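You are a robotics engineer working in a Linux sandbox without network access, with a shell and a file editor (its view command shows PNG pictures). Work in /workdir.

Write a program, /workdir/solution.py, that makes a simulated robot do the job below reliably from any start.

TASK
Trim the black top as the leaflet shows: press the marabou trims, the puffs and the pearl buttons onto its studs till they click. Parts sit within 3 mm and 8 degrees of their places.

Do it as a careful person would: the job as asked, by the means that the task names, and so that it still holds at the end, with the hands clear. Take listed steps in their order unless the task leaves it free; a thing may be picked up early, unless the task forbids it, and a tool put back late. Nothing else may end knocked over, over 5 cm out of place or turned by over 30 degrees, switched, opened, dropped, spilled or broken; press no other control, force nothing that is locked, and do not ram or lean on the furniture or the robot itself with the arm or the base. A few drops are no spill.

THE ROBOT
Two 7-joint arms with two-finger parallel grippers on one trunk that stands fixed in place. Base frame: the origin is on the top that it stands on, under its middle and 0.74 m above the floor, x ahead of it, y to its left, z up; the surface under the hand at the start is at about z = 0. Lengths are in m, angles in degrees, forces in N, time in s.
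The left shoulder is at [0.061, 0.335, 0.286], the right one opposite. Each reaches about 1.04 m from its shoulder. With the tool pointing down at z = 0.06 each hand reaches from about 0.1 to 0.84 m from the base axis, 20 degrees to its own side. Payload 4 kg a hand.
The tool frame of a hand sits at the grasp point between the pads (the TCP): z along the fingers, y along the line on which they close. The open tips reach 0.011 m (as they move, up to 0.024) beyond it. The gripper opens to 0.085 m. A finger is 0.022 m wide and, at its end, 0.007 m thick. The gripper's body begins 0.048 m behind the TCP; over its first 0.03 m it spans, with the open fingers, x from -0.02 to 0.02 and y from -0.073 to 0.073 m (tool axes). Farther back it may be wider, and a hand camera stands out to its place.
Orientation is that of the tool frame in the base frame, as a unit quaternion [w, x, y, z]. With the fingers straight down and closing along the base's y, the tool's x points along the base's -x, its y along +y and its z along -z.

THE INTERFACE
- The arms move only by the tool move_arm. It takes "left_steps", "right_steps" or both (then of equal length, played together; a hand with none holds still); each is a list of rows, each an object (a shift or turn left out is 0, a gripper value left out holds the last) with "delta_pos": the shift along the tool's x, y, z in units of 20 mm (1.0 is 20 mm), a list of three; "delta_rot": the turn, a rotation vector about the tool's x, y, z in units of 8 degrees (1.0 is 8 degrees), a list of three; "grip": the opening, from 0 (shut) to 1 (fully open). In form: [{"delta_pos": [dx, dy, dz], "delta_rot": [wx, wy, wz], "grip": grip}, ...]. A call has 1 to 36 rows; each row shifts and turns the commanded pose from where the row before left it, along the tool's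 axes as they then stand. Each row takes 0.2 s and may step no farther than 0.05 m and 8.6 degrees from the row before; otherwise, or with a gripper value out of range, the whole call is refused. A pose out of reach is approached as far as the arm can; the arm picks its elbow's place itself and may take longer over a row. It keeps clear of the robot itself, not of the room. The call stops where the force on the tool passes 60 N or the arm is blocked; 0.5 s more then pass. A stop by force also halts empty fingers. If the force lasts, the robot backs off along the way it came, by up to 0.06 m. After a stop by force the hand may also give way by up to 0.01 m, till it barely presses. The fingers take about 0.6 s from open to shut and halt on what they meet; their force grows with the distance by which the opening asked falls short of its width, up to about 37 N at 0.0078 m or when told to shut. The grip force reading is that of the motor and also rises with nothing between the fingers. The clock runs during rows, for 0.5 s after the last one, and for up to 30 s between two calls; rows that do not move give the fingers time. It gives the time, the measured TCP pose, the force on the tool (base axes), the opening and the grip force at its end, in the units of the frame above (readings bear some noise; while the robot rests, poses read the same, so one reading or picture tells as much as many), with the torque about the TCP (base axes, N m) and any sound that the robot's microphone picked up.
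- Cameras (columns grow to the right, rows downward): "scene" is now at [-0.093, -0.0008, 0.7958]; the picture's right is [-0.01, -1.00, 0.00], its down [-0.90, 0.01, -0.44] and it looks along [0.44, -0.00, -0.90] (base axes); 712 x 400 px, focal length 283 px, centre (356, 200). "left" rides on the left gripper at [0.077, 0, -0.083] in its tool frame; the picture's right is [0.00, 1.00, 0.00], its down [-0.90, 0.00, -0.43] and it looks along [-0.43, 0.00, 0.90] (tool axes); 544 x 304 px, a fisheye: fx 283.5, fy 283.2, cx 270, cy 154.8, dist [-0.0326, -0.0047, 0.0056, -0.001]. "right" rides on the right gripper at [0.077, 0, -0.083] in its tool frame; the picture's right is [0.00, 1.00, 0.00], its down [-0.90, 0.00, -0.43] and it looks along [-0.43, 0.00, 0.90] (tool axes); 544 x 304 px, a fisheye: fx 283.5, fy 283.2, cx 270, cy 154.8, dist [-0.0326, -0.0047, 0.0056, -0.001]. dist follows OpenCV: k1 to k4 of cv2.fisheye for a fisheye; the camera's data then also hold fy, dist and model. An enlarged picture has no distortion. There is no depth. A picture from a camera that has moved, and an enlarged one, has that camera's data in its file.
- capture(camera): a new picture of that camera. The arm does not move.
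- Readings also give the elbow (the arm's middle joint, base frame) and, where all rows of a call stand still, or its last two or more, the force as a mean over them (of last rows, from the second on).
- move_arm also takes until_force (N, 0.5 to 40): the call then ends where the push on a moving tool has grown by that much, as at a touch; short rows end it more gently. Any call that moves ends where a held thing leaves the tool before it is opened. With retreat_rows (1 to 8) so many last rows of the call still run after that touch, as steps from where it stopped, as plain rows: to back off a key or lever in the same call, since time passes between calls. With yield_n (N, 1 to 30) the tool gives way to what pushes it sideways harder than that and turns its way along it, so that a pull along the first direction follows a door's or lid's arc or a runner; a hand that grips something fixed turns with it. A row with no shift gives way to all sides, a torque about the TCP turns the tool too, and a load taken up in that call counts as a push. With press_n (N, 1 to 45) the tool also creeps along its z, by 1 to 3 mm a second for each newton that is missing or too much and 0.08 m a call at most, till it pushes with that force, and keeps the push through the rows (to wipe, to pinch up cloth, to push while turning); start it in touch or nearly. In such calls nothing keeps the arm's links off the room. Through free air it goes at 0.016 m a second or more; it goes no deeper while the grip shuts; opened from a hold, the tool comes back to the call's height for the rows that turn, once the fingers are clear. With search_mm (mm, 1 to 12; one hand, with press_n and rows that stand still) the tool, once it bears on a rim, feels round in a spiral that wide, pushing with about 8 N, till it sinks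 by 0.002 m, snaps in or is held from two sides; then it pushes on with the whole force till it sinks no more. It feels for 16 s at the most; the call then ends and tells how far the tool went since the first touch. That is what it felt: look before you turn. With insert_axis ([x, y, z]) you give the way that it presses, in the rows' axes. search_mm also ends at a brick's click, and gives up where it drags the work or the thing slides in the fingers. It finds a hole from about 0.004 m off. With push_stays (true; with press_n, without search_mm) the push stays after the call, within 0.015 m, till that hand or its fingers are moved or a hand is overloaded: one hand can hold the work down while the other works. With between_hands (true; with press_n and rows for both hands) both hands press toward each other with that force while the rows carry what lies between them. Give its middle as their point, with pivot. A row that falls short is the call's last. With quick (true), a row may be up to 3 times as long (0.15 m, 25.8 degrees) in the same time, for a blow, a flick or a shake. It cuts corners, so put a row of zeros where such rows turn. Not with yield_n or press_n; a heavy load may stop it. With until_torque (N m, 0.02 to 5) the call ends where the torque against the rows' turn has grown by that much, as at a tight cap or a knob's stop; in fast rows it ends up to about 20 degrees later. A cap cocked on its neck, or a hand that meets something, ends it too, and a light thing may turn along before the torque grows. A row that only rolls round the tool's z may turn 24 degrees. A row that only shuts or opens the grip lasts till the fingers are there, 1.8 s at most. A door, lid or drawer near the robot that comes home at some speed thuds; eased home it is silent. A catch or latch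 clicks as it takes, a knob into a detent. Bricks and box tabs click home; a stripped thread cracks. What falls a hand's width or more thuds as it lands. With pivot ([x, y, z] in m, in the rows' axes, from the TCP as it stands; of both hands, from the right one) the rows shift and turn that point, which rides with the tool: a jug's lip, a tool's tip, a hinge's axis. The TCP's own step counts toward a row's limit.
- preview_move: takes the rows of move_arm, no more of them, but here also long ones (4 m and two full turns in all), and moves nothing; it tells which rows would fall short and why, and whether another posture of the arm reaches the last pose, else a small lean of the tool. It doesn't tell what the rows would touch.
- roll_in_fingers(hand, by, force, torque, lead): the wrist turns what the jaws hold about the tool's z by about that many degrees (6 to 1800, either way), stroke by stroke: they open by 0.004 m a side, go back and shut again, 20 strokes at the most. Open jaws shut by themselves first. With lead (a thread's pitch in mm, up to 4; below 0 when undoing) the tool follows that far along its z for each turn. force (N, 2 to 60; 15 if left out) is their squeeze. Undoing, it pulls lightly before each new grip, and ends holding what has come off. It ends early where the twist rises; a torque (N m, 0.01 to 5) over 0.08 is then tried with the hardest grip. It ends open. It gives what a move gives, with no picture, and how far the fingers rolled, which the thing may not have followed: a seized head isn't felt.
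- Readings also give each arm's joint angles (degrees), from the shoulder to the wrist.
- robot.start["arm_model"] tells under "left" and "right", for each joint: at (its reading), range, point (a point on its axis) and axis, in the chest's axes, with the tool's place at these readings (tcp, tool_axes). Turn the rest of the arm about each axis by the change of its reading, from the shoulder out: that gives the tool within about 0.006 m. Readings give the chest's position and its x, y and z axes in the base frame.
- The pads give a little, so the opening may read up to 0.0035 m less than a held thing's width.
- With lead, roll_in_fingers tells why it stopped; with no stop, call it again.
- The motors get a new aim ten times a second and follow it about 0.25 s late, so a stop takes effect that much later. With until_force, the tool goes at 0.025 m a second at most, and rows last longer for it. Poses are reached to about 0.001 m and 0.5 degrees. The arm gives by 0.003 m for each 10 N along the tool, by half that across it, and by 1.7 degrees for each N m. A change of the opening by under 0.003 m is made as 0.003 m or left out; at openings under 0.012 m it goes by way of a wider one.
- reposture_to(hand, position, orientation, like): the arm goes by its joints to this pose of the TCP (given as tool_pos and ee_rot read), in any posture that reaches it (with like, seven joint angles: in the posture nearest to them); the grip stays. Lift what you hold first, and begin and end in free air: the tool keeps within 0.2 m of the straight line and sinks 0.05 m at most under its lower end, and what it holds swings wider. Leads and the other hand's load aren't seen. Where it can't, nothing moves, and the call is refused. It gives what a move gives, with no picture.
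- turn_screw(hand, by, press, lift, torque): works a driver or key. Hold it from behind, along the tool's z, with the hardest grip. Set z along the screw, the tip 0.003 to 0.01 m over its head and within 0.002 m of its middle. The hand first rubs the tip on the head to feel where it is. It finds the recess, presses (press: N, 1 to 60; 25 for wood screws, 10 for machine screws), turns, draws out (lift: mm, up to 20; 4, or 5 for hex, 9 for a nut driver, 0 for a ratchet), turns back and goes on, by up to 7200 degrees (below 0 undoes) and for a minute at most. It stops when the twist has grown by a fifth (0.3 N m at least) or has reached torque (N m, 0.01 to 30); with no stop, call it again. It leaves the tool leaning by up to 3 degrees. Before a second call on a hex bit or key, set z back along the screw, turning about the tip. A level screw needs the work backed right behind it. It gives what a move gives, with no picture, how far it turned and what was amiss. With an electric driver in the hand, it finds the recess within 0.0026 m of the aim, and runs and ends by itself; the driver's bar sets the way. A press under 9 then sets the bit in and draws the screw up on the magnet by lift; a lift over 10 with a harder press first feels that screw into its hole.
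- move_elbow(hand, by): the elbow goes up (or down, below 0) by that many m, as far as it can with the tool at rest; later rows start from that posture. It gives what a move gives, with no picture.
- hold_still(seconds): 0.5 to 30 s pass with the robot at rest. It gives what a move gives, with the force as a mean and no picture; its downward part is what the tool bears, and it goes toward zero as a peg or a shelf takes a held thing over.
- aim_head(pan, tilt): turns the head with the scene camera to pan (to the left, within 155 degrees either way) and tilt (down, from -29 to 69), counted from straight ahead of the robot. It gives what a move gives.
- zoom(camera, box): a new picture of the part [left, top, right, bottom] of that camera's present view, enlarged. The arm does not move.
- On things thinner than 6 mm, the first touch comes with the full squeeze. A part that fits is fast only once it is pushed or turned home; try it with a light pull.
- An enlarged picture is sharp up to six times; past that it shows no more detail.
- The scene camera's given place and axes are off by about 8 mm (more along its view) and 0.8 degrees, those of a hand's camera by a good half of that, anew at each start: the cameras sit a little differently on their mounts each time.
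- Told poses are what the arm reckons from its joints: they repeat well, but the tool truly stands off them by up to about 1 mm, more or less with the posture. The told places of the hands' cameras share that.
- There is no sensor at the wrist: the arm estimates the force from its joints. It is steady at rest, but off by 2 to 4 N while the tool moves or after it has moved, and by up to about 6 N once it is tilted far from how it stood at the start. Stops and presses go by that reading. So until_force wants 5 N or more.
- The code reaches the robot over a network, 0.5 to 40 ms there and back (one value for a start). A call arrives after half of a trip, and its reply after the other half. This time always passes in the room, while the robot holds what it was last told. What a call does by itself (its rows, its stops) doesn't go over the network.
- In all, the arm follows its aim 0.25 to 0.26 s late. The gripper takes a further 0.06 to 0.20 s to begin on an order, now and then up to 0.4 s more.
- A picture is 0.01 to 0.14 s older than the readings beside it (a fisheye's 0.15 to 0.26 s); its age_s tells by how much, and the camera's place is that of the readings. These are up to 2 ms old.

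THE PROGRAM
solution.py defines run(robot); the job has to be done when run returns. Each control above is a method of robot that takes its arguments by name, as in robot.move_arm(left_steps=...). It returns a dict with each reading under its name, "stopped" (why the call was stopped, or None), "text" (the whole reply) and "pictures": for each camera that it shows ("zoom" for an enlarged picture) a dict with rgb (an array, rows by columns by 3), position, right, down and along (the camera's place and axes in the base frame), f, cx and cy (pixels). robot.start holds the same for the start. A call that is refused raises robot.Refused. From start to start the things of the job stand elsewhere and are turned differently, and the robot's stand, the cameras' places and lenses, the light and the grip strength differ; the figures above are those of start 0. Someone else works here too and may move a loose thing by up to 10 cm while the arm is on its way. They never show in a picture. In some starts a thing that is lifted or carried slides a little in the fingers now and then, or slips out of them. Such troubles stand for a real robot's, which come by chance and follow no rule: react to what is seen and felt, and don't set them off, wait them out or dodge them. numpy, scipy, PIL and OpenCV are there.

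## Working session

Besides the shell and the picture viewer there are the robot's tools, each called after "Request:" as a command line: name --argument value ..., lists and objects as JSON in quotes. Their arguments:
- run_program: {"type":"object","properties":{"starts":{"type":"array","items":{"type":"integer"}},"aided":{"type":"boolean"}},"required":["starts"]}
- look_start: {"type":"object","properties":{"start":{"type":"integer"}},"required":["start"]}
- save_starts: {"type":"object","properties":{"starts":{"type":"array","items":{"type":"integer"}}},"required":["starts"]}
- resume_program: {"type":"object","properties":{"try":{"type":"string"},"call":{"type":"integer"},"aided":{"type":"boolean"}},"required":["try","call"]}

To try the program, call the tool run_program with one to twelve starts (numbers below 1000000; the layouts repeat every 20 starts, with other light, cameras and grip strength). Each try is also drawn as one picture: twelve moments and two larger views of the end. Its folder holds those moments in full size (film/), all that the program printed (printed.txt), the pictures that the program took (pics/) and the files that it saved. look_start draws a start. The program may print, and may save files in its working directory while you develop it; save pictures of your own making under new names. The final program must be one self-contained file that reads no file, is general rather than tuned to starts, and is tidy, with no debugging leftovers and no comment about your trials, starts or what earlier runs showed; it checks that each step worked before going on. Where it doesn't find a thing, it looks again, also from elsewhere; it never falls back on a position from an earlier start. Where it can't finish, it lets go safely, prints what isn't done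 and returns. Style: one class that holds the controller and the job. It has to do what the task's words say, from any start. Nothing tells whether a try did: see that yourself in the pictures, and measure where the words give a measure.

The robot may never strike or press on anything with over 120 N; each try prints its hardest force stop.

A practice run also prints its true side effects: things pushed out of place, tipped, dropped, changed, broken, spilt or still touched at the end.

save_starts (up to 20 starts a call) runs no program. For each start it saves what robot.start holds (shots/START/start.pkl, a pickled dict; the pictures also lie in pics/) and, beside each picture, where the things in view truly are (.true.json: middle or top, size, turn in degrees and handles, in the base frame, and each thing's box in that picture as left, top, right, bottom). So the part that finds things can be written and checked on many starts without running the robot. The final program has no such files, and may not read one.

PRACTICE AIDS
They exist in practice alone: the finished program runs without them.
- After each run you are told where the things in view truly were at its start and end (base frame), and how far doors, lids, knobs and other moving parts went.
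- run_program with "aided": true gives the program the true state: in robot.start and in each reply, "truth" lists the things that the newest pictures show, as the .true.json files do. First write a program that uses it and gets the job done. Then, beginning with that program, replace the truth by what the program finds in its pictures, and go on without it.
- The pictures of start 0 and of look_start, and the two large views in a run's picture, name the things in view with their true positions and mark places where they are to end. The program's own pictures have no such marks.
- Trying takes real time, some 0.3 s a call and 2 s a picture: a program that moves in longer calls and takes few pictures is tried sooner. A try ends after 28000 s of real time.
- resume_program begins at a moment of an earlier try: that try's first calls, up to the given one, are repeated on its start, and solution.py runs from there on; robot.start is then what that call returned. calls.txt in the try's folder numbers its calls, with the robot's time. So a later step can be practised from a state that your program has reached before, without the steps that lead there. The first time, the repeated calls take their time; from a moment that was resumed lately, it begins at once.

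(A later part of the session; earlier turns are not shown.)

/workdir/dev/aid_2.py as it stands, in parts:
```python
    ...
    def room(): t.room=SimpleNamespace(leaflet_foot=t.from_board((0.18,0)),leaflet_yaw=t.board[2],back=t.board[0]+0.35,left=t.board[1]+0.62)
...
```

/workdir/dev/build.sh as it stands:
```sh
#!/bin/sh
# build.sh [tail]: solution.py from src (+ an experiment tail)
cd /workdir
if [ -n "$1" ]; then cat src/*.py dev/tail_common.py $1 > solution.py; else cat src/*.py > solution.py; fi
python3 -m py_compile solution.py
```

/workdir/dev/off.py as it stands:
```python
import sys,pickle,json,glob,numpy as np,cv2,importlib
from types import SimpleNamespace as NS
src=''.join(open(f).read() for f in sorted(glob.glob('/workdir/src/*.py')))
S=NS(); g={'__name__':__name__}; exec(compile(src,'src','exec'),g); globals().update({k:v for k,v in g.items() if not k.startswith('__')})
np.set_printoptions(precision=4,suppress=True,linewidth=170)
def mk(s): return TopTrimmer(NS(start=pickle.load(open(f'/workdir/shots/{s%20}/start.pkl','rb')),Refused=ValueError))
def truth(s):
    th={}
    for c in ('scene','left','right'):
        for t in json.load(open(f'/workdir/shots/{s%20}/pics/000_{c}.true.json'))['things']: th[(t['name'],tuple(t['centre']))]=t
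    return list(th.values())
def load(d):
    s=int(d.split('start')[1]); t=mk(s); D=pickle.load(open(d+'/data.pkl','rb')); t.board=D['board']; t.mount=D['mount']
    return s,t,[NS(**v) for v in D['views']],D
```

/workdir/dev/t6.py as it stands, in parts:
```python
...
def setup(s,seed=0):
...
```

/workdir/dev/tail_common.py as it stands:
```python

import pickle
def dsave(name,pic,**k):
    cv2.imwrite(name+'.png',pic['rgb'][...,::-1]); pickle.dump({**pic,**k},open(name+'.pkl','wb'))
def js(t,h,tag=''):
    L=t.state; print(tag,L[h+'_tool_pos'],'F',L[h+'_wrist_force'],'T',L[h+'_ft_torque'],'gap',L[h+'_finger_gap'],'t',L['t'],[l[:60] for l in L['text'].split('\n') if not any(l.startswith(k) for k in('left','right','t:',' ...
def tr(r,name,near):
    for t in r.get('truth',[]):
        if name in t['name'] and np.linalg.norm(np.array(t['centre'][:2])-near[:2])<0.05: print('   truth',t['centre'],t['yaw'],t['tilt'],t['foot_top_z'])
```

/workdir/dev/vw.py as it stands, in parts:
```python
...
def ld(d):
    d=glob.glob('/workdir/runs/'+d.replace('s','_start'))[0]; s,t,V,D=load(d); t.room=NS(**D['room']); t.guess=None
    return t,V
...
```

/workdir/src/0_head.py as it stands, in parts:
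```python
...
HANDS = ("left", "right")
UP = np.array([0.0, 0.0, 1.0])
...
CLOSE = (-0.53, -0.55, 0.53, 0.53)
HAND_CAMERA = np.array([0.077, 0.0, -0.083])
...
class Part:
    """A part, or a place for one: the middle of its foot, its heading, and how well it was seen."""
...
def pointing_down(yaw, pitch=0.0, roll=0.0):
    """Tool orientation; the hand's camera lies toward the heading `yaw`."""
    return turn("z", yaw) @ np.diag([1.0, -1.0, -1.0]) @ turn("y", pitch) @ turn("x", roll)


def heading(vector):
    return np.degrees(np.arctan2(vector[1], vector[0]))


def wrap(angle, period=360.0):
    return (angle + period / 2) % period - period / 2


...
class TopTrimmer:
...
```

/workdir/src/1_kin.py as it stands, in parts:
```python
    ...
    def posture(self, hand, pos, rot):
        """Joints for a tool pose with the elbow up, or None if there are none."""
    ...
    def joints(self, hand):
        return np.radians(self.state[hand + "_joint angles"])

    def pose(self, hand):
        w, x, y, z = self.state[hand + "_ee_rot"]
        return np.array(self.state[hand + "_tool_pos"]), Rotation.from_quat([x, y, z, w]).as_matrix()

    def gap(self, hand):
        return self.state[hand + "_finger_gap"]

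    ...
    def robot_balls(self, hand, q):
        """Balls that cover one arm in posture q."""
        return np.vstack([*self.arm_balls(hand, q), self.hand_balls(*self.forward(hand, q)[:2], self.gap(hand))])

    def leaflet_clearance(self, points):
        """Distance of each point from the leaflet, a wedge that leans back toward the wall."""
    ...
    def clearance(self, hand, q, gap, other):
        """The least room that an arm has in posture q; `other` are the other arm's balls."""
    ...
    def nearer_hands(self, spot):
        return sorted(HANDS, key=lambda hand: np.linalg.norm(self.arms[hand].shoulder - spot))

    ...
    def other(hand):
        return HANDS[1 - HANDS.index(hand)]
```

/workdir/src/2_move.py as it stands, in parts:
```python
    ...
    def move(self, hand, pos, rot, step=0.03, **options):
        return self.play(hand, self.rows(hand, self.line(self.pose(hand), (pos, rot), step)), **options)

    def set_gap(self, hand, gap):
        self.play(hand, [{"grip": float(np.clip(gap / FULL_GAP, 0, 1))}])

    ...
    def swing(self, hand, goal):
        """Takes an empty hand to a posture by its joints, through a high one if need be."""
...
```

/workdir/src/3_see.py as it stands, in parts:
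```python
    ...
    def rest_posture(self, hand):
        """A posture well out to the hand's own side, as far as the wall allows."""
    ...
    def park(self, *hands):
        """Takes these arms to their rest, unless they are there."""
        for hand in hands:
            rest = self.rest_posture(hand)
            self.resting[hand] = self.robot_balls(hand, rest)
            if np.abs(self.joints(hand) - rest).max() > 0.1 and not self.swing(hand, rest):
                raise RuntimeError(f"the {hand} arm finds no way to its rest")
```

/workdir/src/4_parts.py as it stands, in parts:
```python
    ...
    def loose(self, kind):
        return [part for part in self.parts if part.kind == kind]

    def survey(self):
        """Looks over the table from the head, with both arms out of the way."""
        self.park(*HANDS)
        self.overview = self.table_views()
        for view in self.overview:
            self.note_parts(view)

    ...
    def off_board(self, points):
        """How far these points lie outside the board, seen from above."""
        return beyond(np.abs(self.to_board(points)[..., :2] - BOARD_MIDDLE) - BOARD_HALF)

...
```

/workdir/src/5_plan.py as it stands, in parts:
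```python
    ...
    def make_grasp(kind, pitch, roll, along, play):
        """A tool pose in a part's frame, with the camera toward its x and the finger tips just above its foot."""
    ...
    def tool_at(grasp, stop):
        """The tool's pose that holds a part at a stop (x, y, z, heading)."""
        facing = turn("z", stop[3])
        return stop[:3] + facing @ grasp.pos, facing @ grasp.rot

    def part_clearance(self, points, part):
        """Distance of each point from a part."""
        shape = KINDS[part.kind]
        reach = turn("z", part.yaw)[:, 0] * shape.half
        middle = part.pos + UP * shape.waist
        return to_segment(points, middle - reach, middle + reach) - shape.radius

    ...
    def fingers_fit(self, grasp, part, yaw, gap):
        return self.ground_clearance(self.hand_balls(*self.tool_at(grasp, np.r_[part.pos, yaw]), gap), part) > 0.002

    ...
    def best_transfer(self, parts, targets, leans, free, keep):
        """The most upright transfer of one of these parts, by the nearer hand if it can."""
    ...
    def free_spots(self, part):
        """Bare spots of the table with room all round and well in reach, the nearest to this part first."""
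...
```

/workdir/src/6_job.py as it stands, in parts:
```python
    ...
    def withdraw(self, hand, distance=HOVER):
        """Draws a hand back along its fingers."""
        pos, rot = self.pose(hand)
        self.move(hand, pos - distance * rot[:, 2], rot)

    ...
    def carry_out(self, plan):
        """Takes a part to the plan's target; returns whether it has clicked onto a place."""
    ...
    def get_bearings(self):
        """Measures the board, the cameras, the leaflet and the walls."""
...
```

```bash
cd /workdir; cat > dev/aid_6.py <<'E'
def run(robot):
    t=TopTrimmer(robot); np.set_printoptions(precision=4,suppress=True)
    log=[]; ol=t.look; oz=robot.zoom; last={}
    class R:
        def __getattr__(s,k): return getattr(robot,k)
        def zoom(s,**a): r=oz(**a); last['truth']=r.get('truth'); return r
    t.robot=R()
    def look(c,w=None):
        v=ol(c,w); log.append(dict(vars(v),truth=last.get('truth'),t=t.state['t'])); return v
    t.look=look
    def near(kind,p):
        c=[x for x in last['truth'] if kind.split()[-1] in x['name']]
        return min(c,key=lambda x:np.linalg.norm(np.array(x['centre'][:2])-p[:2]))
    try:
        t.get_bearings(); t.survey()
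        mode=int(round(abs(t.board[1])/.05))%2
        for kind in ('puff','button','black trim','white trim'):
            trim='trim' in kind; plan=None
            for part in t.loose(kind):
                hand=t.nearer_hands(part.pos)[0]; sh=t.arms[hand].shoulder
                spots=[s for s in t.free_spots(part) if .36<np.linalg.norm((s-sh)[:2])<.52 and min([t.part_clearance(s,o) for o in t.parts if o is not part]+[t.off_board(s)])>.085]
                plan=plan or (spots and t.best_transfer([part],[Part(kind,s,heading(s-sh)*trim) for s in spots[:4]],(0,10),False,.02))
            if not plan: print('no plan',kind); continue
            t.carry_out(plan); hand=plan.hand; p=plan.target.pos.copy(); yaw=heading(p-t.arms[hand].shoulder); me=t.parts[-1]
            for step in range(7):
                first=len(log)
                for sw,pitch in ((0,0),(0,35),(90,30),(-90,30),(0,-25))[:5 if step else 2]:
                    rot=pointing_down(yaw+sw,-pitch); q=t.posture(hand,p+UP*.02-.09*rot[:,2],rot)
                    if q is None or t.clearance(hand,q,.05,t.resting[t.other(hand)])<.02: continue
                    if t.swing(hand,q): t.look(hand,CLOSE)
                x=near(kind,p); p=np.r_[x['centre'][:2],0]; me.pos=p
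                print(kind,step,f'#{first}-{len(log)-1}',x['centre'],x['yaw'],x['tilt'],x['foot_top_z'],'gap',last.get('gap'))
                if step==6: break
                if trim: yaw+=wrap(x['yaw']-yaw,180)
                a,b=((20,-30),(25,-40))[mode] if trim else ((25,-25),(38,-38))[mode] if kind=='puff' else (35,-38)
                g=t.make_grasp(kind,0 if trim else a,a if trim else 0,0,.016); pos,rot=t.tool_at(g,np.r_[p,yaw])
                t.set_gap(hand,g.gap); q=t.posture(hand,pos-.06*rot[:,2],rot)
                if q is None or not t.swing(hand,q): print('no way'); break
                t.move(hand,pos-.02*rot[:,2],rot); t.move(hand,pos-UP*.001,rot,.004,until_force=6); t.set_gap(hand,0); last['gap']=t.gap(hand)
                c=np.array(x['centre']); inn=rot.T@(c-pos); rot2=pointing_down(yaw,0 if trim else b,b if trim else 0)
                t.move(hand,pos+UP*.012,rot); t.move(hand,c+UP*.012-rot2@inn,rot2)
                t.move(hand,c-UP*.008-rot2@inn,rot2,.002,until_force=5); dz=(t.pose(hand)[0]+rot2@inn-c)[2]
                print('   put dz',round(dz*1000,1),t.gap(hand)); t.set_gap(hand,g.gap); t.withdraw(hand)
            t.park(hand)
    finally:
        pickle.dump(dict(views=log,board=t.board,mount=t.mount,room=vars(t.room)),open('data.pkl','wb'))
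        print('='*2100)
E
sh dev/build.sh dev/aid_6.py; cd dev; python3 - <<'E'
from t6 import *
print([(s,setup(s).board[:2].round(2).tolist()) for s in range(20)])
print(pointing_down(0,30)[:,2],pointing_down(0,30)@HAND_CAMERA)
E
```

```text
[(0, [0.32, -0.1]), (1, [0.37, 0.2]), (2, [0.32, 0.05]), (3, [0.27, 0.0]), (4, [0.37, 0.0]), (5, [0.32, -0.1]), (6, [0.37, 0.0]), (7, [0.27, 0.0]), (8, [0.37, -0.05]), (9, [0.37, 0.0]), (10, [0.37, 0.0]), (11, [0.37, 0.0]), (12, [0.37, 0.0]), (13, [0.32, 0.05]), (14, [0.32, 0.05]), (15, [0.37, 0.0]), (16, [0.32, 0.0]), (17, [0.32, 0.0]), (18, [0.32, 0.1]), (19, [0.37, 0.0])]
[ 0.5    0.    -0.866] [0.0252 0.     0.1104]
```

Request:
run_program --starts '[3,14,9,13]' --aided true

```text
start 3: the program crashed; ended at 216 s after 135 calls; force stops 0; side effects: none; picture: runs/018_start3/film.png
truly, at the start (base frame, m): marabou trim middle [0.331, 0.443, 0.01], turned 166.0 degrees; marabou trim middle [0.416, 0.33, 0.01], turned -89.0 degrees; marabou trim middle [0.049, 0.205, 0.01], turned -31.0 degrees; marabou trim middle [0.167, -0.313, 0.01], turned 48.0 degrees; marabou trim middle [0.346, -0.343, 0.01], turned -99.0 degrees; marabou trim middle [0.549, -0.355, 0.01], turned -59.0 degrees; marabou puff middle [0.217, 0.302, 0.014], turned -25.0 degrees; marabou puff middle [0.473, 0.277, 0.014], turned -137.0 degrees; pearl button middle [0.297, -0.358, 0.007], turned -170.0 degrees; pearl button middle [0.451, -0.343, 0.007], turned -84.0 degrees; pearl button middle [0.218, -0.418, 0.007], turned -49.0 degrees; trimming leaflet middle [0.539, 0.004, 0.133], turned -91.0 degrees
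truly, at the end (base frame, m): 
=================================================================================================================================================================================================================================================================================================================================================================================================================================================================================================================================================================================================================================================================================================================================================================================================================================================================================================================================================================================================================================================================================================================================================================================================================================================================================================================================================================================================================================================================================================================================================================================================================================================================================================================================================================================================================================================================================================================================================================================================================================================================
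Traceback (most recent call last):
  File "solution.py", line 1216, in run
    x=near(kind,p); p=np.r_[x['centre'][:2],0]; me.pos=p
  File "solution.py", line 1198, in near
    return min(c,key=lambda x:np.linalg.norm(np.array(x['centre'][:2])-p[:2]))
ValueError: min() iterable argument is empty

start 14: the program ran to its end; ended at 399 s after 229 calls; force stops 0; side effects: pressed on wallx+ with the arm or base; picture: runs/018_start14/film.png
truly, at the start (base frame, m): marabou trim middle [0.238, 0.47, 0.01], turned 112.0 degrees; marabou trim middle [0.339, 0.368, 0.01], turned -81.0 degrees; marabou trim middle [0.36, 0.504, 0.01], turned 10.0 degrees; marabou trim middle [0.4, -0.185, 0.01], turned 175.0 degrees; marabou trim middle [0.399, -0.261, 0.01], turned -5.0 degrees; marabou trim middle [0.44, -0.395, 0.01], turned 82.0 degrees; marabou puff middle [0.173, 0.339, 0.014], turned 81.0 degrees; marabou puff middle [0.558, 0.315, 0.014], turned -166.0 degrees; pearl button middle [0.541, -0.257, 0.007], turned -45.0 degrees; pearl button middle [0.255, -0.317, 0.007], turned -20.0 degrees; pearl button middle [0.156, -0.296, 0.007], turned 52.0 degrees; trimming leaflet middle [0.595, 0.032, 0.133], turned -90.0 degrees
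truly, at the end (base frame, m): marabou trim middle [0.238, 0.47, 0.01], turned 112.0 degrees; marabou trim middle [0.339, 0.368, 0.01], turned -81.0 degrees; marabou trim middle [0.489, 0.441, 0.011], turned 17.0 degrees; marabou trim middle [0.4, -0.185, 0.01], turned 175.0 degrees; marabou trim middle [0.399, -0.261, 0.01], turned -5.0 degrees; marabou trim middle [0.341, -0.385, 0.01], turned 87.0 degrees; marabou puff middle [0.173, 0.339, 0.014], turned 81.0 degrees; marabou puff middle [0.465, 0.351, 0.014], turned -166.0 degrees; pearl button middle [0.541, -0.257, 0.007], turned -45.0 degrees; pearl button middle [0.255, -0.317, 0.007], turned -20.0 degrees; pearl button middle [0.156, -0.296, 0.007], turned 52.0 degrees
0, 0.019] gap 0.0195
   put dz 15.8 0.0195
white trim 3 #31-33 [0.466, 0.445, 0.01] 20.0 0 [0.0, 0.019] gap 0.0195
   put dz 14.6 0.0195
white trim 4 #34-36 [0.474, 0.437, 0.01] 19.0 0 [0.0, 0.019] gap 0.0195
   put dz 14.1 0.0195
white trim 5 #37-39 [0.485, 0.429, 0.01] 17.0 0 [0.0, 0.019] gap 0.0195
   put dz 10.0 0.0195
white trim 6 #40-43 [0.489, 0.441, 0.011] 17.0 90 [0.0, 0.022] gap 0.0195
==========================================================================================================================================================================================================================================================================================================================================================================================================================================================================================================================================================================================================================================================================================================================================================================================================================================================================================================================================================================================================================================================================================================================================================================================================================================================================================================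==========================================================================================================================================================================================================================================================================================================================================================================================================================================================================================================================================================================================================================================================================================================================================================================================================================================================================

start 9: the program crashed; ended at 245 s after 140 calls; force stops 0; side effects: none; picture: runs/018_start9/film.png
truly, at the start (base frame, m): marabou trim middle [0.533, 0.338, 0.01], turned -84.0 degrees; marabou trim middle [0.178, 0.391, 0.01], turned -94.0 degrees; marabou trim middle [0.166, 0.18, 0.01], turned 57.0 degrees; marabou trim middle [0.371, -0.335, 0.01], turned 107.0 degrees; marabou trim middle [0.557, -0.495, 0.01], turned -79.0 degrees; marabou trim middle [0.586, -0.318, 0.01], turned -160.0 degrees; marabou puff middle [0.429, 0.445, 0.014], turned 170.0 degrees; marabou puff middle [0.347, 0.297, 0.014], turned 6.0 degrees; pearl button middle [0.493, -0.321, 0.007], turned -126.0 degrees; pearl button middle [0.523, -0.39, 0.007], turned 59.0 degrees; pearl button middle [0.455, -0.453, 0.007], turned -66.0 degrees; trimming leaflet middle [0.644, 0.0, 0.133], turned -90.0 degrees
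truly, at the end (base frame, m): 
=================================================================================================================================================================================================================================================================================================================================================================================================================================================================================================================================================================================================================================================================================================================================================================================================================================================================================================================================================================================================================================================================================================================================================================================================================================================================================================================================================================================================================================================================================================================================================================================================================================================================================================================================================================================================================================================================================================================================================================================================================================================================
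Traceback (most recent call last):
  File "solution.py", line 1216, in run
    x=near(kind,p); p=np.r_[x['centre'][:2],0]; me.pos=p
  File "solution.py", line 1198, in near
    return min(c,key=lambda x:np.linalg.norm(np.array(x['centre'][:2])-p[:2]))
ValueError: min() iterable argument is empty

start 13: the program crashed; ended at 362 s after 207 calls; force stops 1, the hardest at 60 N; side effects: none; picture: runs/018_start13/film.png
truly, at the start (base frame, m): marabou trim middle [0.315, 0.379, 0.01], turned -76.0 degrees; marabou trim middle [0.189, 0.365, 0.01], turned 8.0 degrees; marabou trim middle [0.368, 0.557, 0.01], turned 19.0 degrees; marabou trim middle [0.106, -0.253, 0.01], turned -1.0 degrees; marabou trim middle [0.556, -0.263, 0.01], turned 159.0 degrees; marabou trim middle [0.381, -0.388, 0.01], turned 26.0 degrees; marabou puff middle [0.299, 0.481, 0.014], turned -139.0 degrees; marabou puff middle [0.462, 0.325, 0.014], turned 138.0 degrees; pearl button middle [0.322, -0.301, 0.007], turned 102.0 degrees; pearl button middle [0.344, -0.199, 0.007], turned -160.0 degrees; pearl button middle [0.406, -0.24, 0.007], turned -161.0 degrees; trimming leaflet middle [0.594, 0.05, 0.133], turned -90.0 degrees
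truly, at the end (base frame, m): 
=================================================================================================================================================================================================================================================================================================================================================================================================================================================================================================================================================================================================================================================================================================================================================================================================================================================================================================================================================================================================================================================================================================================================================================================================================================================================================================================================================================================================================================================================================================================================================================================================================================================================================================================================================================================================================================================================================================================================================================================================================================================================
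Traceback (most recent call last):
  File "solution.py", line 1216, in run
    x=near(kind,p); p=np.r_[x['centre'][:2],0]; me.pos=p
  File "solution.py", line 1198, in near
    return min(c,key=lambda x:np.linalg.norm(np.array(x['centre'][:2])-p[:2]))
ValueError: min() iterable argument is empty
```

```bash
cd /workdir; for s in 3 9 13 14; do echo "## $s"; grep -v "====\|fitted\|File\|Trace\|^    " runs/018_start$s/printed.txt | cut -c1-150; done
```

```text
## 3
no plan puff
button 0 #16-16 [0.417, -0.449, 0.007] -84.0 0 [0.0, 0.013] gap None
no way
no plan black trim
white trim 0 #20-20 [0.416, 0.481, 0.01] -157.0 0 [0.0, 0.019] gap None
   put dz 16.5 0.0216
white trim 1 #21-22 [0.412, 0.495, 0.01] -160.0 180 [0.0, 0.019] gap 0.0216
   put dz 15.5 0.0105
white trim 2 #23-24 [0.415, 0.482, 0.011] -163.0 90 [0.0, 0.022] gap 0.0107
   put dz 15.5 0.0147
white trim 3 #25-26 [0.42, 0.45, 0.01] -166.0 180 [0.0, 0.019] gap 0.0147
   put dz 13.0 0.0235
ValueError: min() iterable argument is empty
## 9
puff 0 #16-17 [0.425, 0.45, 0.014] 169.0 0 [0.0, 0.028] gap None
no way
[ 118.0 s] the button isn't between the fingers
button 0 #21-22 [0.412, -0.521, 0.007] -65.0 0 [0.0, 0.013] gap None
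no way
[ 138.1 s] the black trim isn't seen where it lay
black trim 0 #24-25 [0.557, -0.495, 0.01] -79.0 0 [0.0, 0.019] gap None
   put dz 19.4 0.0211
black trim 1 #26-29 [0.553, -0.494, 0.011] -80.0 90 [0.0, 0.022] gap 0.0211
   put dz 17.7 0.0158
ValueError: min() iterable argument is empty
## 13
puff 0 #16-16 [0.467, 0.351, 0.014] 137.0 0 [0.0, 0.028] gap None
no way
no plan button
black trim 0 #20-20 [0.436, -0.371, 0.01] -6.0 0 [0.0, 0.019] gap None
   put dz 0.7 0.0203
black trim 1 #21-23 [0.437, -0.364, 0.011] -6.0 90 [0.0, 0.022] gap 0.0203
   put dz -2.6 0.0139
black trim 2 #24-26 [0.436, -0.371, 0.01] -6.0 135 [-0.004, 0.025] gap 0.0139
   put dz 11.7 0.0
black trim 3 #27-29 [0.438, -0.367, 0.01] -6.0 180 [0.0, 0.019] gap 0.0072
   put dz 9.3 0.0107
black trim 4 #30-32 [0.441, -0.352, 0.01] -7.0 180 [0.0, 0.019] gap 0.0113
   put dz 4.9 0.0
black trim 5 #33-35 [0.445, -0.328, 0.01] -2.0 180 [0.0, 0.019] gap 0.0
   put dz 4.7 0.0
ValueError: min() iterable argument is empty
## 14
puff 0 #16-16 [0.465, 0.351, 0.014] -166.0 0 [0.0, 0.028] gap None
no way
no plan button
[ 118.6 s] the black trim isn't between the fingers
black trim 0 #20-20 [0.341, -0.385, 0.01] 87.0 0 [0.0, 0.019] gap None
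no way
white trim 0 #24-24 [0.436, 0.501, 0.01] 25.0 0 [0.0, 0.019] gap None
   put dz 21.3 0.02
white trim 1 #25-27 [0.449, 0.469, 0.01] 22.0 0 [0.0, 0.019] gap 0.02
   put dz 14.9 0.0195
white trim 2 #28-30 [0.456, 0.456, 0.01] 21.0 0 [0.0, 0.019] gap 0.0195
   put dz 15.8 0.0195
white trim 3 #31-33 [0.466, 0.445, 0.01] 20.0 0 [0.0, 0.019] gap 0.0195
   put dz 14.6 0.0195
white trim 4 #34-36 [0.474, 0.437, 0.01] 19.0 0 [0.0, 0.019] gap 0.0195
   put dz 14.1 0.0195
white trim 5 #37-39 [0.485, 0.429, 0.01] 17.0 0 [0.0, 0.019] gap 0.0195
   put dz 10.0 0.0195
white trim 6 #40-43 [0.489, 0.441, 0.011] 17.0 90 [0.0, 0.022] gap 0.0195
```

View /workdir/runs/018_start14/film.png

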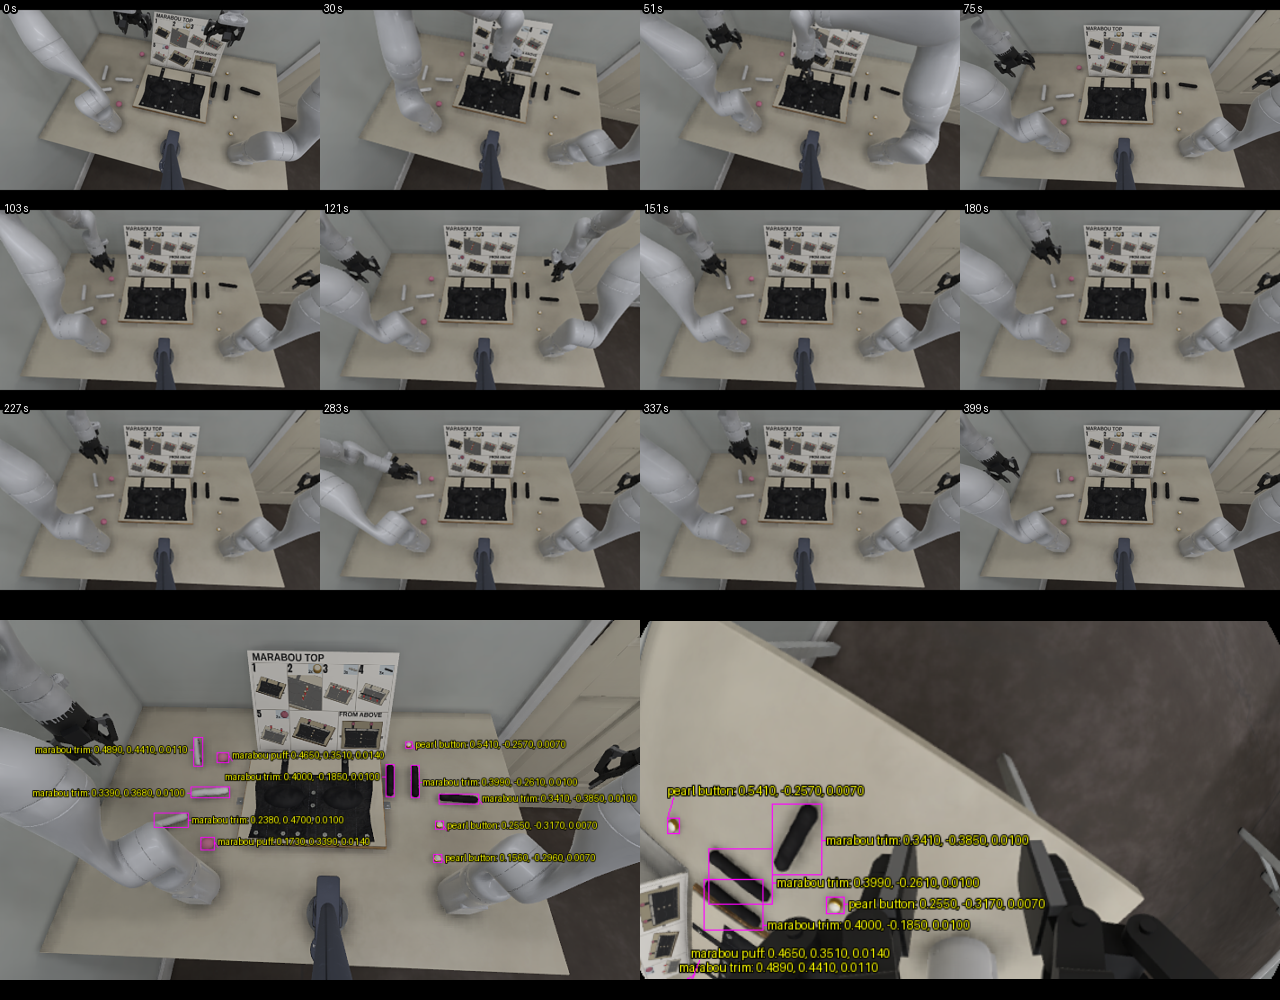

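```bash
cd /workdir; python3 dev/vw.py 5 320 018s13:20,21,22,23,24,25,26,27,28,29 018s3:20,21,22,23,24 018s14:37,40,41,42,43
```

```text
(no output)
```

View /workdir/v/a.png

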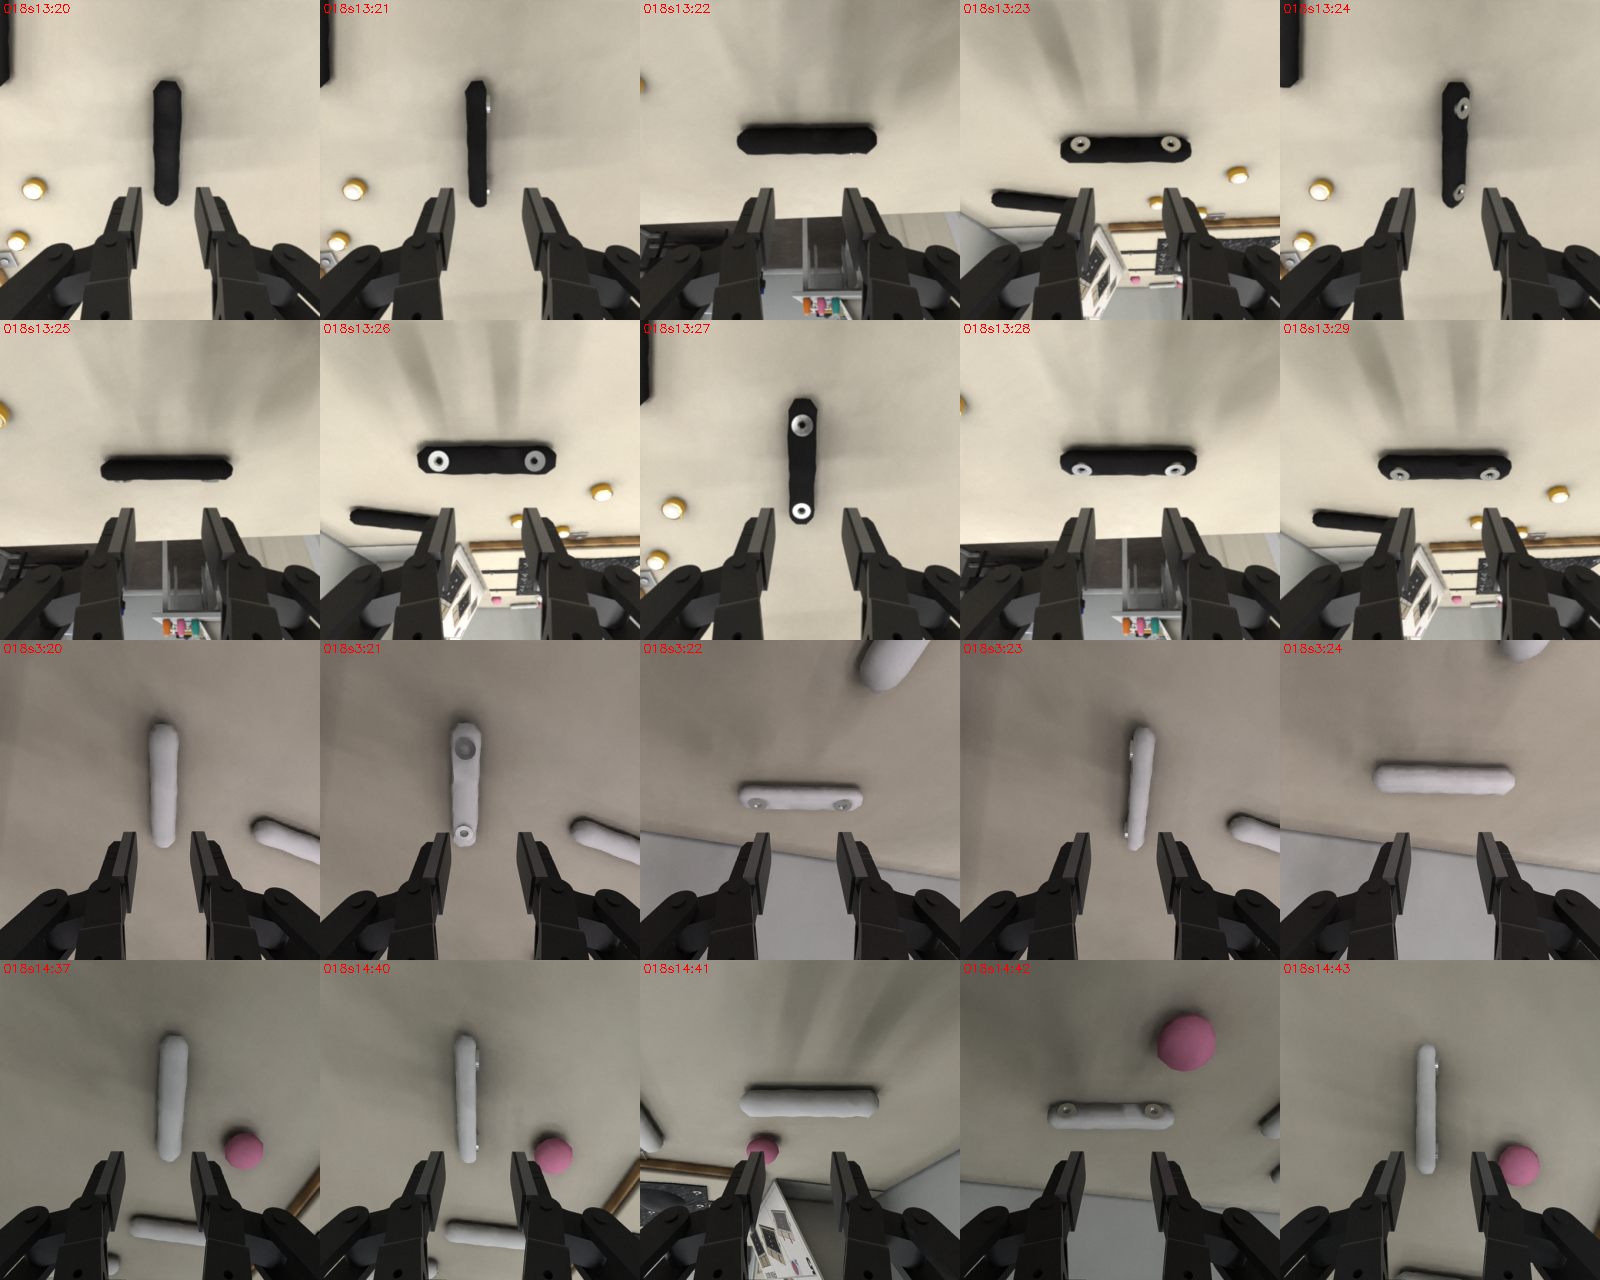

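```bash
cd /workdir
cd dev; cat > t9.py <<'E'
from off import *
for d in sorted(glob.glob('/workdir/runs/01[13]_start*')):
    D=pickle.load(open(d+'/data.pkl','rb')); prev=None; n=0
    for i,v in enumerate(D['views']):
        if v['camera']=='scene': continue
        p,R,g=v['tools'][v['camera']]; cur=None
        for x in v['truth'] or []:
            e=R.T@(np.array(x['centre'])-p)
            if np.linalg.norm(e)<.035 and 'leaf' not in x['name'] and abs(g-x['size'][1])<.003: cur=(e*1000,x,g,wrap(x['yaw']-heading(R[:,0]),180))
        if cur and prev and prev[1]['name']==cur[1]['name']:
            n+=1; de=cur[0]-prev[0]
            if np.abs(de).max()>1.6 or abs(cur[1]['tilt']-prev[1]['tilt'])>1: print(d[-12:],i,cur[1]['name'],de.round(1),'tilt',prev[1]['tilt'],cur[1]['tilt'],'yaw',round(cur[3]-prev[3]),'gap',prev[2],g)
        prev=cur
    print(d[-12:],n)
E
python3 t9.py
```

```text
s/011_start0 9
s/011_start1 10
/011_start11 13
s/011_start3 28 marabou trim [ 0.4 -0.9  1.7] tilt 0 0 yaw -1 gap 0.0221 0.0221
s/011_start3 9
s/013_start0 11
s/013_start1 66
/013_start11 9
/013_start12 42 marabou trim [-0.2  0.5  2.4] tilt 0 1 yaw 0 gap 0.022 0.022
/013_start12 28
/013_start14 39 marabou trim [-1.1 -0.4  2.4] tilt 0 3 yaw 1 gap 0.0221 0.0221
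/013_start14 8
s/013_start3 41 marabou trim [ 0.  -0.2  3.1] tilt 0 0 yaw -1 gap 0.0221 0.0221
s/013_start3 57 marabou trim [-0.6  0.3  1.6] tilt 0 1 yaw 0 gap 0.0221 0.0221
s/013_start3 11
s/013_start7 40 marabou trim [0.5 1.6 0.2] tilt 0 0 yaw 0 gap 0.0221 0.0221
s/013_start7 44 marabou trim [-0.4 -1.7  0.3] tilt 0 0 yaw 0 gap 0.0221 0.0221
s/013_start7 11
s/013_start9 32 marabou trim [-0.5 -0.2  2.6] tilt 0 1 yaw 0 gap 0.0221 0.0221
s/013_start9 39 marabou trim [-0.6  0.8  2.9] tilt 0 1 yaw 0 gap 0.0221 0.0221
s/013_start9 43 marabou trim [-0.  -0.4  2.8] tilt 0 1 yaw 1 gap 0.0221 0.0221
s/013_start9 11
```

```bash
cd /workdir/dev; python3 - <<'E'
from off import *
from collections import Counter
for d in sorted(glob.glob('/workdir/runs/013_start*')):
    D=pickle.load(open(d+'/data.pkl','rb')); last={}
    for i,v in enumerate(D['views']):
        for x in v['truth'] or []:
            if .026<x['centre'][2]<.04: last[(round(x['centre'][0]/.02),round(x['centre'][1]/.02))]=x
    print(d[-7:],Counter((x['name'][-4:],x['centre'][2],x['tilt'],tuple(x['foot_top_z']),abs(x['yaw']) if 'trim' in x['name'] else 0) for x in last.values()))
D=pickle.load(open('/workdir/runs/013_start3/data.pkl','rb'))
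for i in range(41,len(D['views'])):
    print(i,[(x['centre'],x['tilt'],x['yaw'],x['foot_top_z']) for x in D['views'][i]['truth'] if abs(x['centre'][0]-.34)<.01 and abs(x['centre'][1]+.117)<.01],end='; ') if i%4==0 else 0
E
```

```text
_start0 Counter({('trim', 0.032, 0, (0.023, 0.042), 90.0): 6, ('tton', 0.029, 0, (0.023, 0.036), 0): 3, ('puff', 0.037, 0, (0.023, 0.051), 0): 1})
_start1 Counter({('trim', 0.032, 0, (0.023, 0.042), 90.0): 5, ('tton', 0.029, 0, (0.023, 0.036), 0): 3})
start11 Counter({('trim', 0.032, 0, (0.023, 0.042), 90.0): 5, ('tton', 0.029, 0, (0.023, 0.036), 0): 3, ('puff', 0.036, 180, (0.022, 0.05), 0): 1, ('puff', 0.037, 0, (0.023, 0.051), 0): 1})
start12 Counter({('trim', 0.032, 0, (0.023, 0.042), 90.0): 5, ('tton', 0.029, 0, (0.023, 0.036), 0): 2, ('tton', 0.029, 4, (0.021, 0.036), 0): 1, ('trim', 0.03, 13, (0.018, 0.042), 88.0): 1, ('puff', 0.037, 0, (0.023, 0.051), 0): 1})
start14 Counter({('trim', 0.032, 0, (0.023, 0.042), 90.0): 5, ('tton', 0.029, 0, (0.023, 0.036), 0): 3, ('trim', 0.039, 11, (0.019, 0.06), 40.0): 1, ('trim', 0.032, 135, (0.017, 0.046), 53.0): 1})
_start3 Counter({('trim', 0.032, 0, (0.023, 0.042), 90.0): 4, ('tton', 0.029, 0, (0.023, 0.036), 0): 2, ('tton', 0.03, 0, (0.024, 0.037), 0): 1, ('trim', 0.033, 1, (0.022, 0.043), 89.0): 1, ('trim', 0.032, 0, (0.023, 0.042), 89.0): 1, ('puff', 0.037, 0, (0.023, 0.051), 0): 1})
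_start7 Counter({('trim', 0.032, 0, (0.023, 0.042), 90.0): 6, ('tton', 0.029, 0, (0.023, 0.036), 0): 3, ('puff', 0.037, 0, (0.023, 0.051), 0): 1})
_start9 Counter({('trim', 0.032, 0, (0.023, 0.042), 90.0): 6, ('tton', 0.029, 0, (0.023, 0.036), 0): 3, ('puff', 0.037, 0, (0.023, 0.051), 0): 1})
44 [([0.34, -0.117, 0.033], 1, -89.0, [0.022, 0.043])]; 48 [([0.34, -0.117, 0.033], 1, -89.0, [0.022, 0.043])]; 52 [([0.34, -0.117, 0.033], 1, -89.0, [0.022, 0.043])]; 56 [([0.34, -0.117, 0.033], 1, -89.0, [0.022, 0.043])]; 60 [([0.34, -0.117, 0.033], 1, -89.0, [0.022, 0.043])]; 64 [([0.34, -0.117, 0.033], 1, -89.0, [0.022, 0.043])]; 68 [([0.34, -0.117, 0.033], 1, -89.0, [0.022, 0.043])]; 72 [([0.34, -0.117, 0.033], 1, -89.0, [0.022, 0.043])]; 
```

```bash
cd /workdir
cd dev; cat > t10.py <<'E'
from vw import *
t,V=ld('013s14'); v=V[-1]; t.state=dict(t.state)
for h in HANDS: t.state[h+'_joint angles']=np.degrees(v.joints[h]); t.state[h+'_finger_gap']=v.tools[h][2]; print(h,np.degrees(v.joints[h]).round(),v.tools[h][0])
h='right'; start=v.joints[h]; goal=t.rest_posture(h); other=t.robot_balls('left',v.joints['left'])
print(np.degrees(goal).round(),t.clearance(h,start,.04,other),t.clearance(h,goal,.04,other))
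print([round(t.clearance(h,q,.04,other),3) for q in np.linspace(start,goal,15)])
import t6
for s in (1,11):
    t=t6.setup(s); part=max((p for p in t.parts if 'trim' in p.kind),key=lambda p:-t.leaflet_clearance(p.pos[None])[0]); print(s,part,t.room.leaflet)
    for pitch in (0,17,35,45,55,62):
        row=[]
        for roll in (0,8,14,20,26):
            best=-1
            for r,al,yaw,pp in itertools.product({roll,-roll},(0,.03,-.03,.045,-.045),(0,180),{pitch,-pitch}):
                g=t.make_grasp(part.kind,pp,r,al,.008); pos,rot=t.tool_at(g,np.r_[part.pos,part.yaw+yaw]); h=t.nearer_hands(part.pos)[0]
                q=t.posture(h,pos,rot)
                if q is not None and t.fingers_fit(g,part,part.yaw+yaw,g.gap): best=max(best,t.clearance(h,q,g.gap,t.resting[t.other(h)]))
            row.append(round(best*1000))
        print(pitch,row)
E
python3 t10.py
```

```text
left [-37.   8.   3. 112.  -1.  60.   1.] [0.3127 0.5418 0.2359]
right [ 148.   31.    3.   96.   16.   78. -152.] [-0.1724 -0.0702  0.1885]
[-55.   8.   0. 112.  -0.  60.   0.] 0.05414352987290036 0.1004602534473415
[np.float64(0.054), np.float64(-0.034), np.float64(-0.072), np.float64(-0.061), np.float64(0.025), np.float64(0.1), np.float64(0.1), np.float64(0.1), np.float64(0.1), np.float64(0.1), np.float64(0.1), np.float64(0.1), np.float64(0.1), np.float64(0.1), np.float64(0.1)]
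1 Part(kind='white trim', pos=array([0.655, 0.481, 0.   ]), yaw=0.0, whole=1.0, misfit=0.0) [0.637 0.229 2.   ]
0 [-26, -16, -7, 3, 13]
17 [-25, -15, -6, 4, 15]
35 [-16, -10, -2, 8, 15]
45 [-10, -14, -5, 5, 14]
55 [-19, -15, -6, 3, 14]
62 [-25, -15, -6, 3, 11]
11 Part(kind='black trim', pos=array([ 0.627, -0.249,  0.   ]), yaw=169.0, whole=1.0, misfit=0.0) [ 0.639  0.    -1.   ]
0 [-22, -19, -11, -1, 9]
17 [-21, -15, -6, 3, 11]
35 [-22, -15, -10, -1, 9]
45 [-17, -11, -6, -1, 6]
55 [-14, -7, -3, 2, 6]
62 [-13, -6, -2, 2, 5]
```

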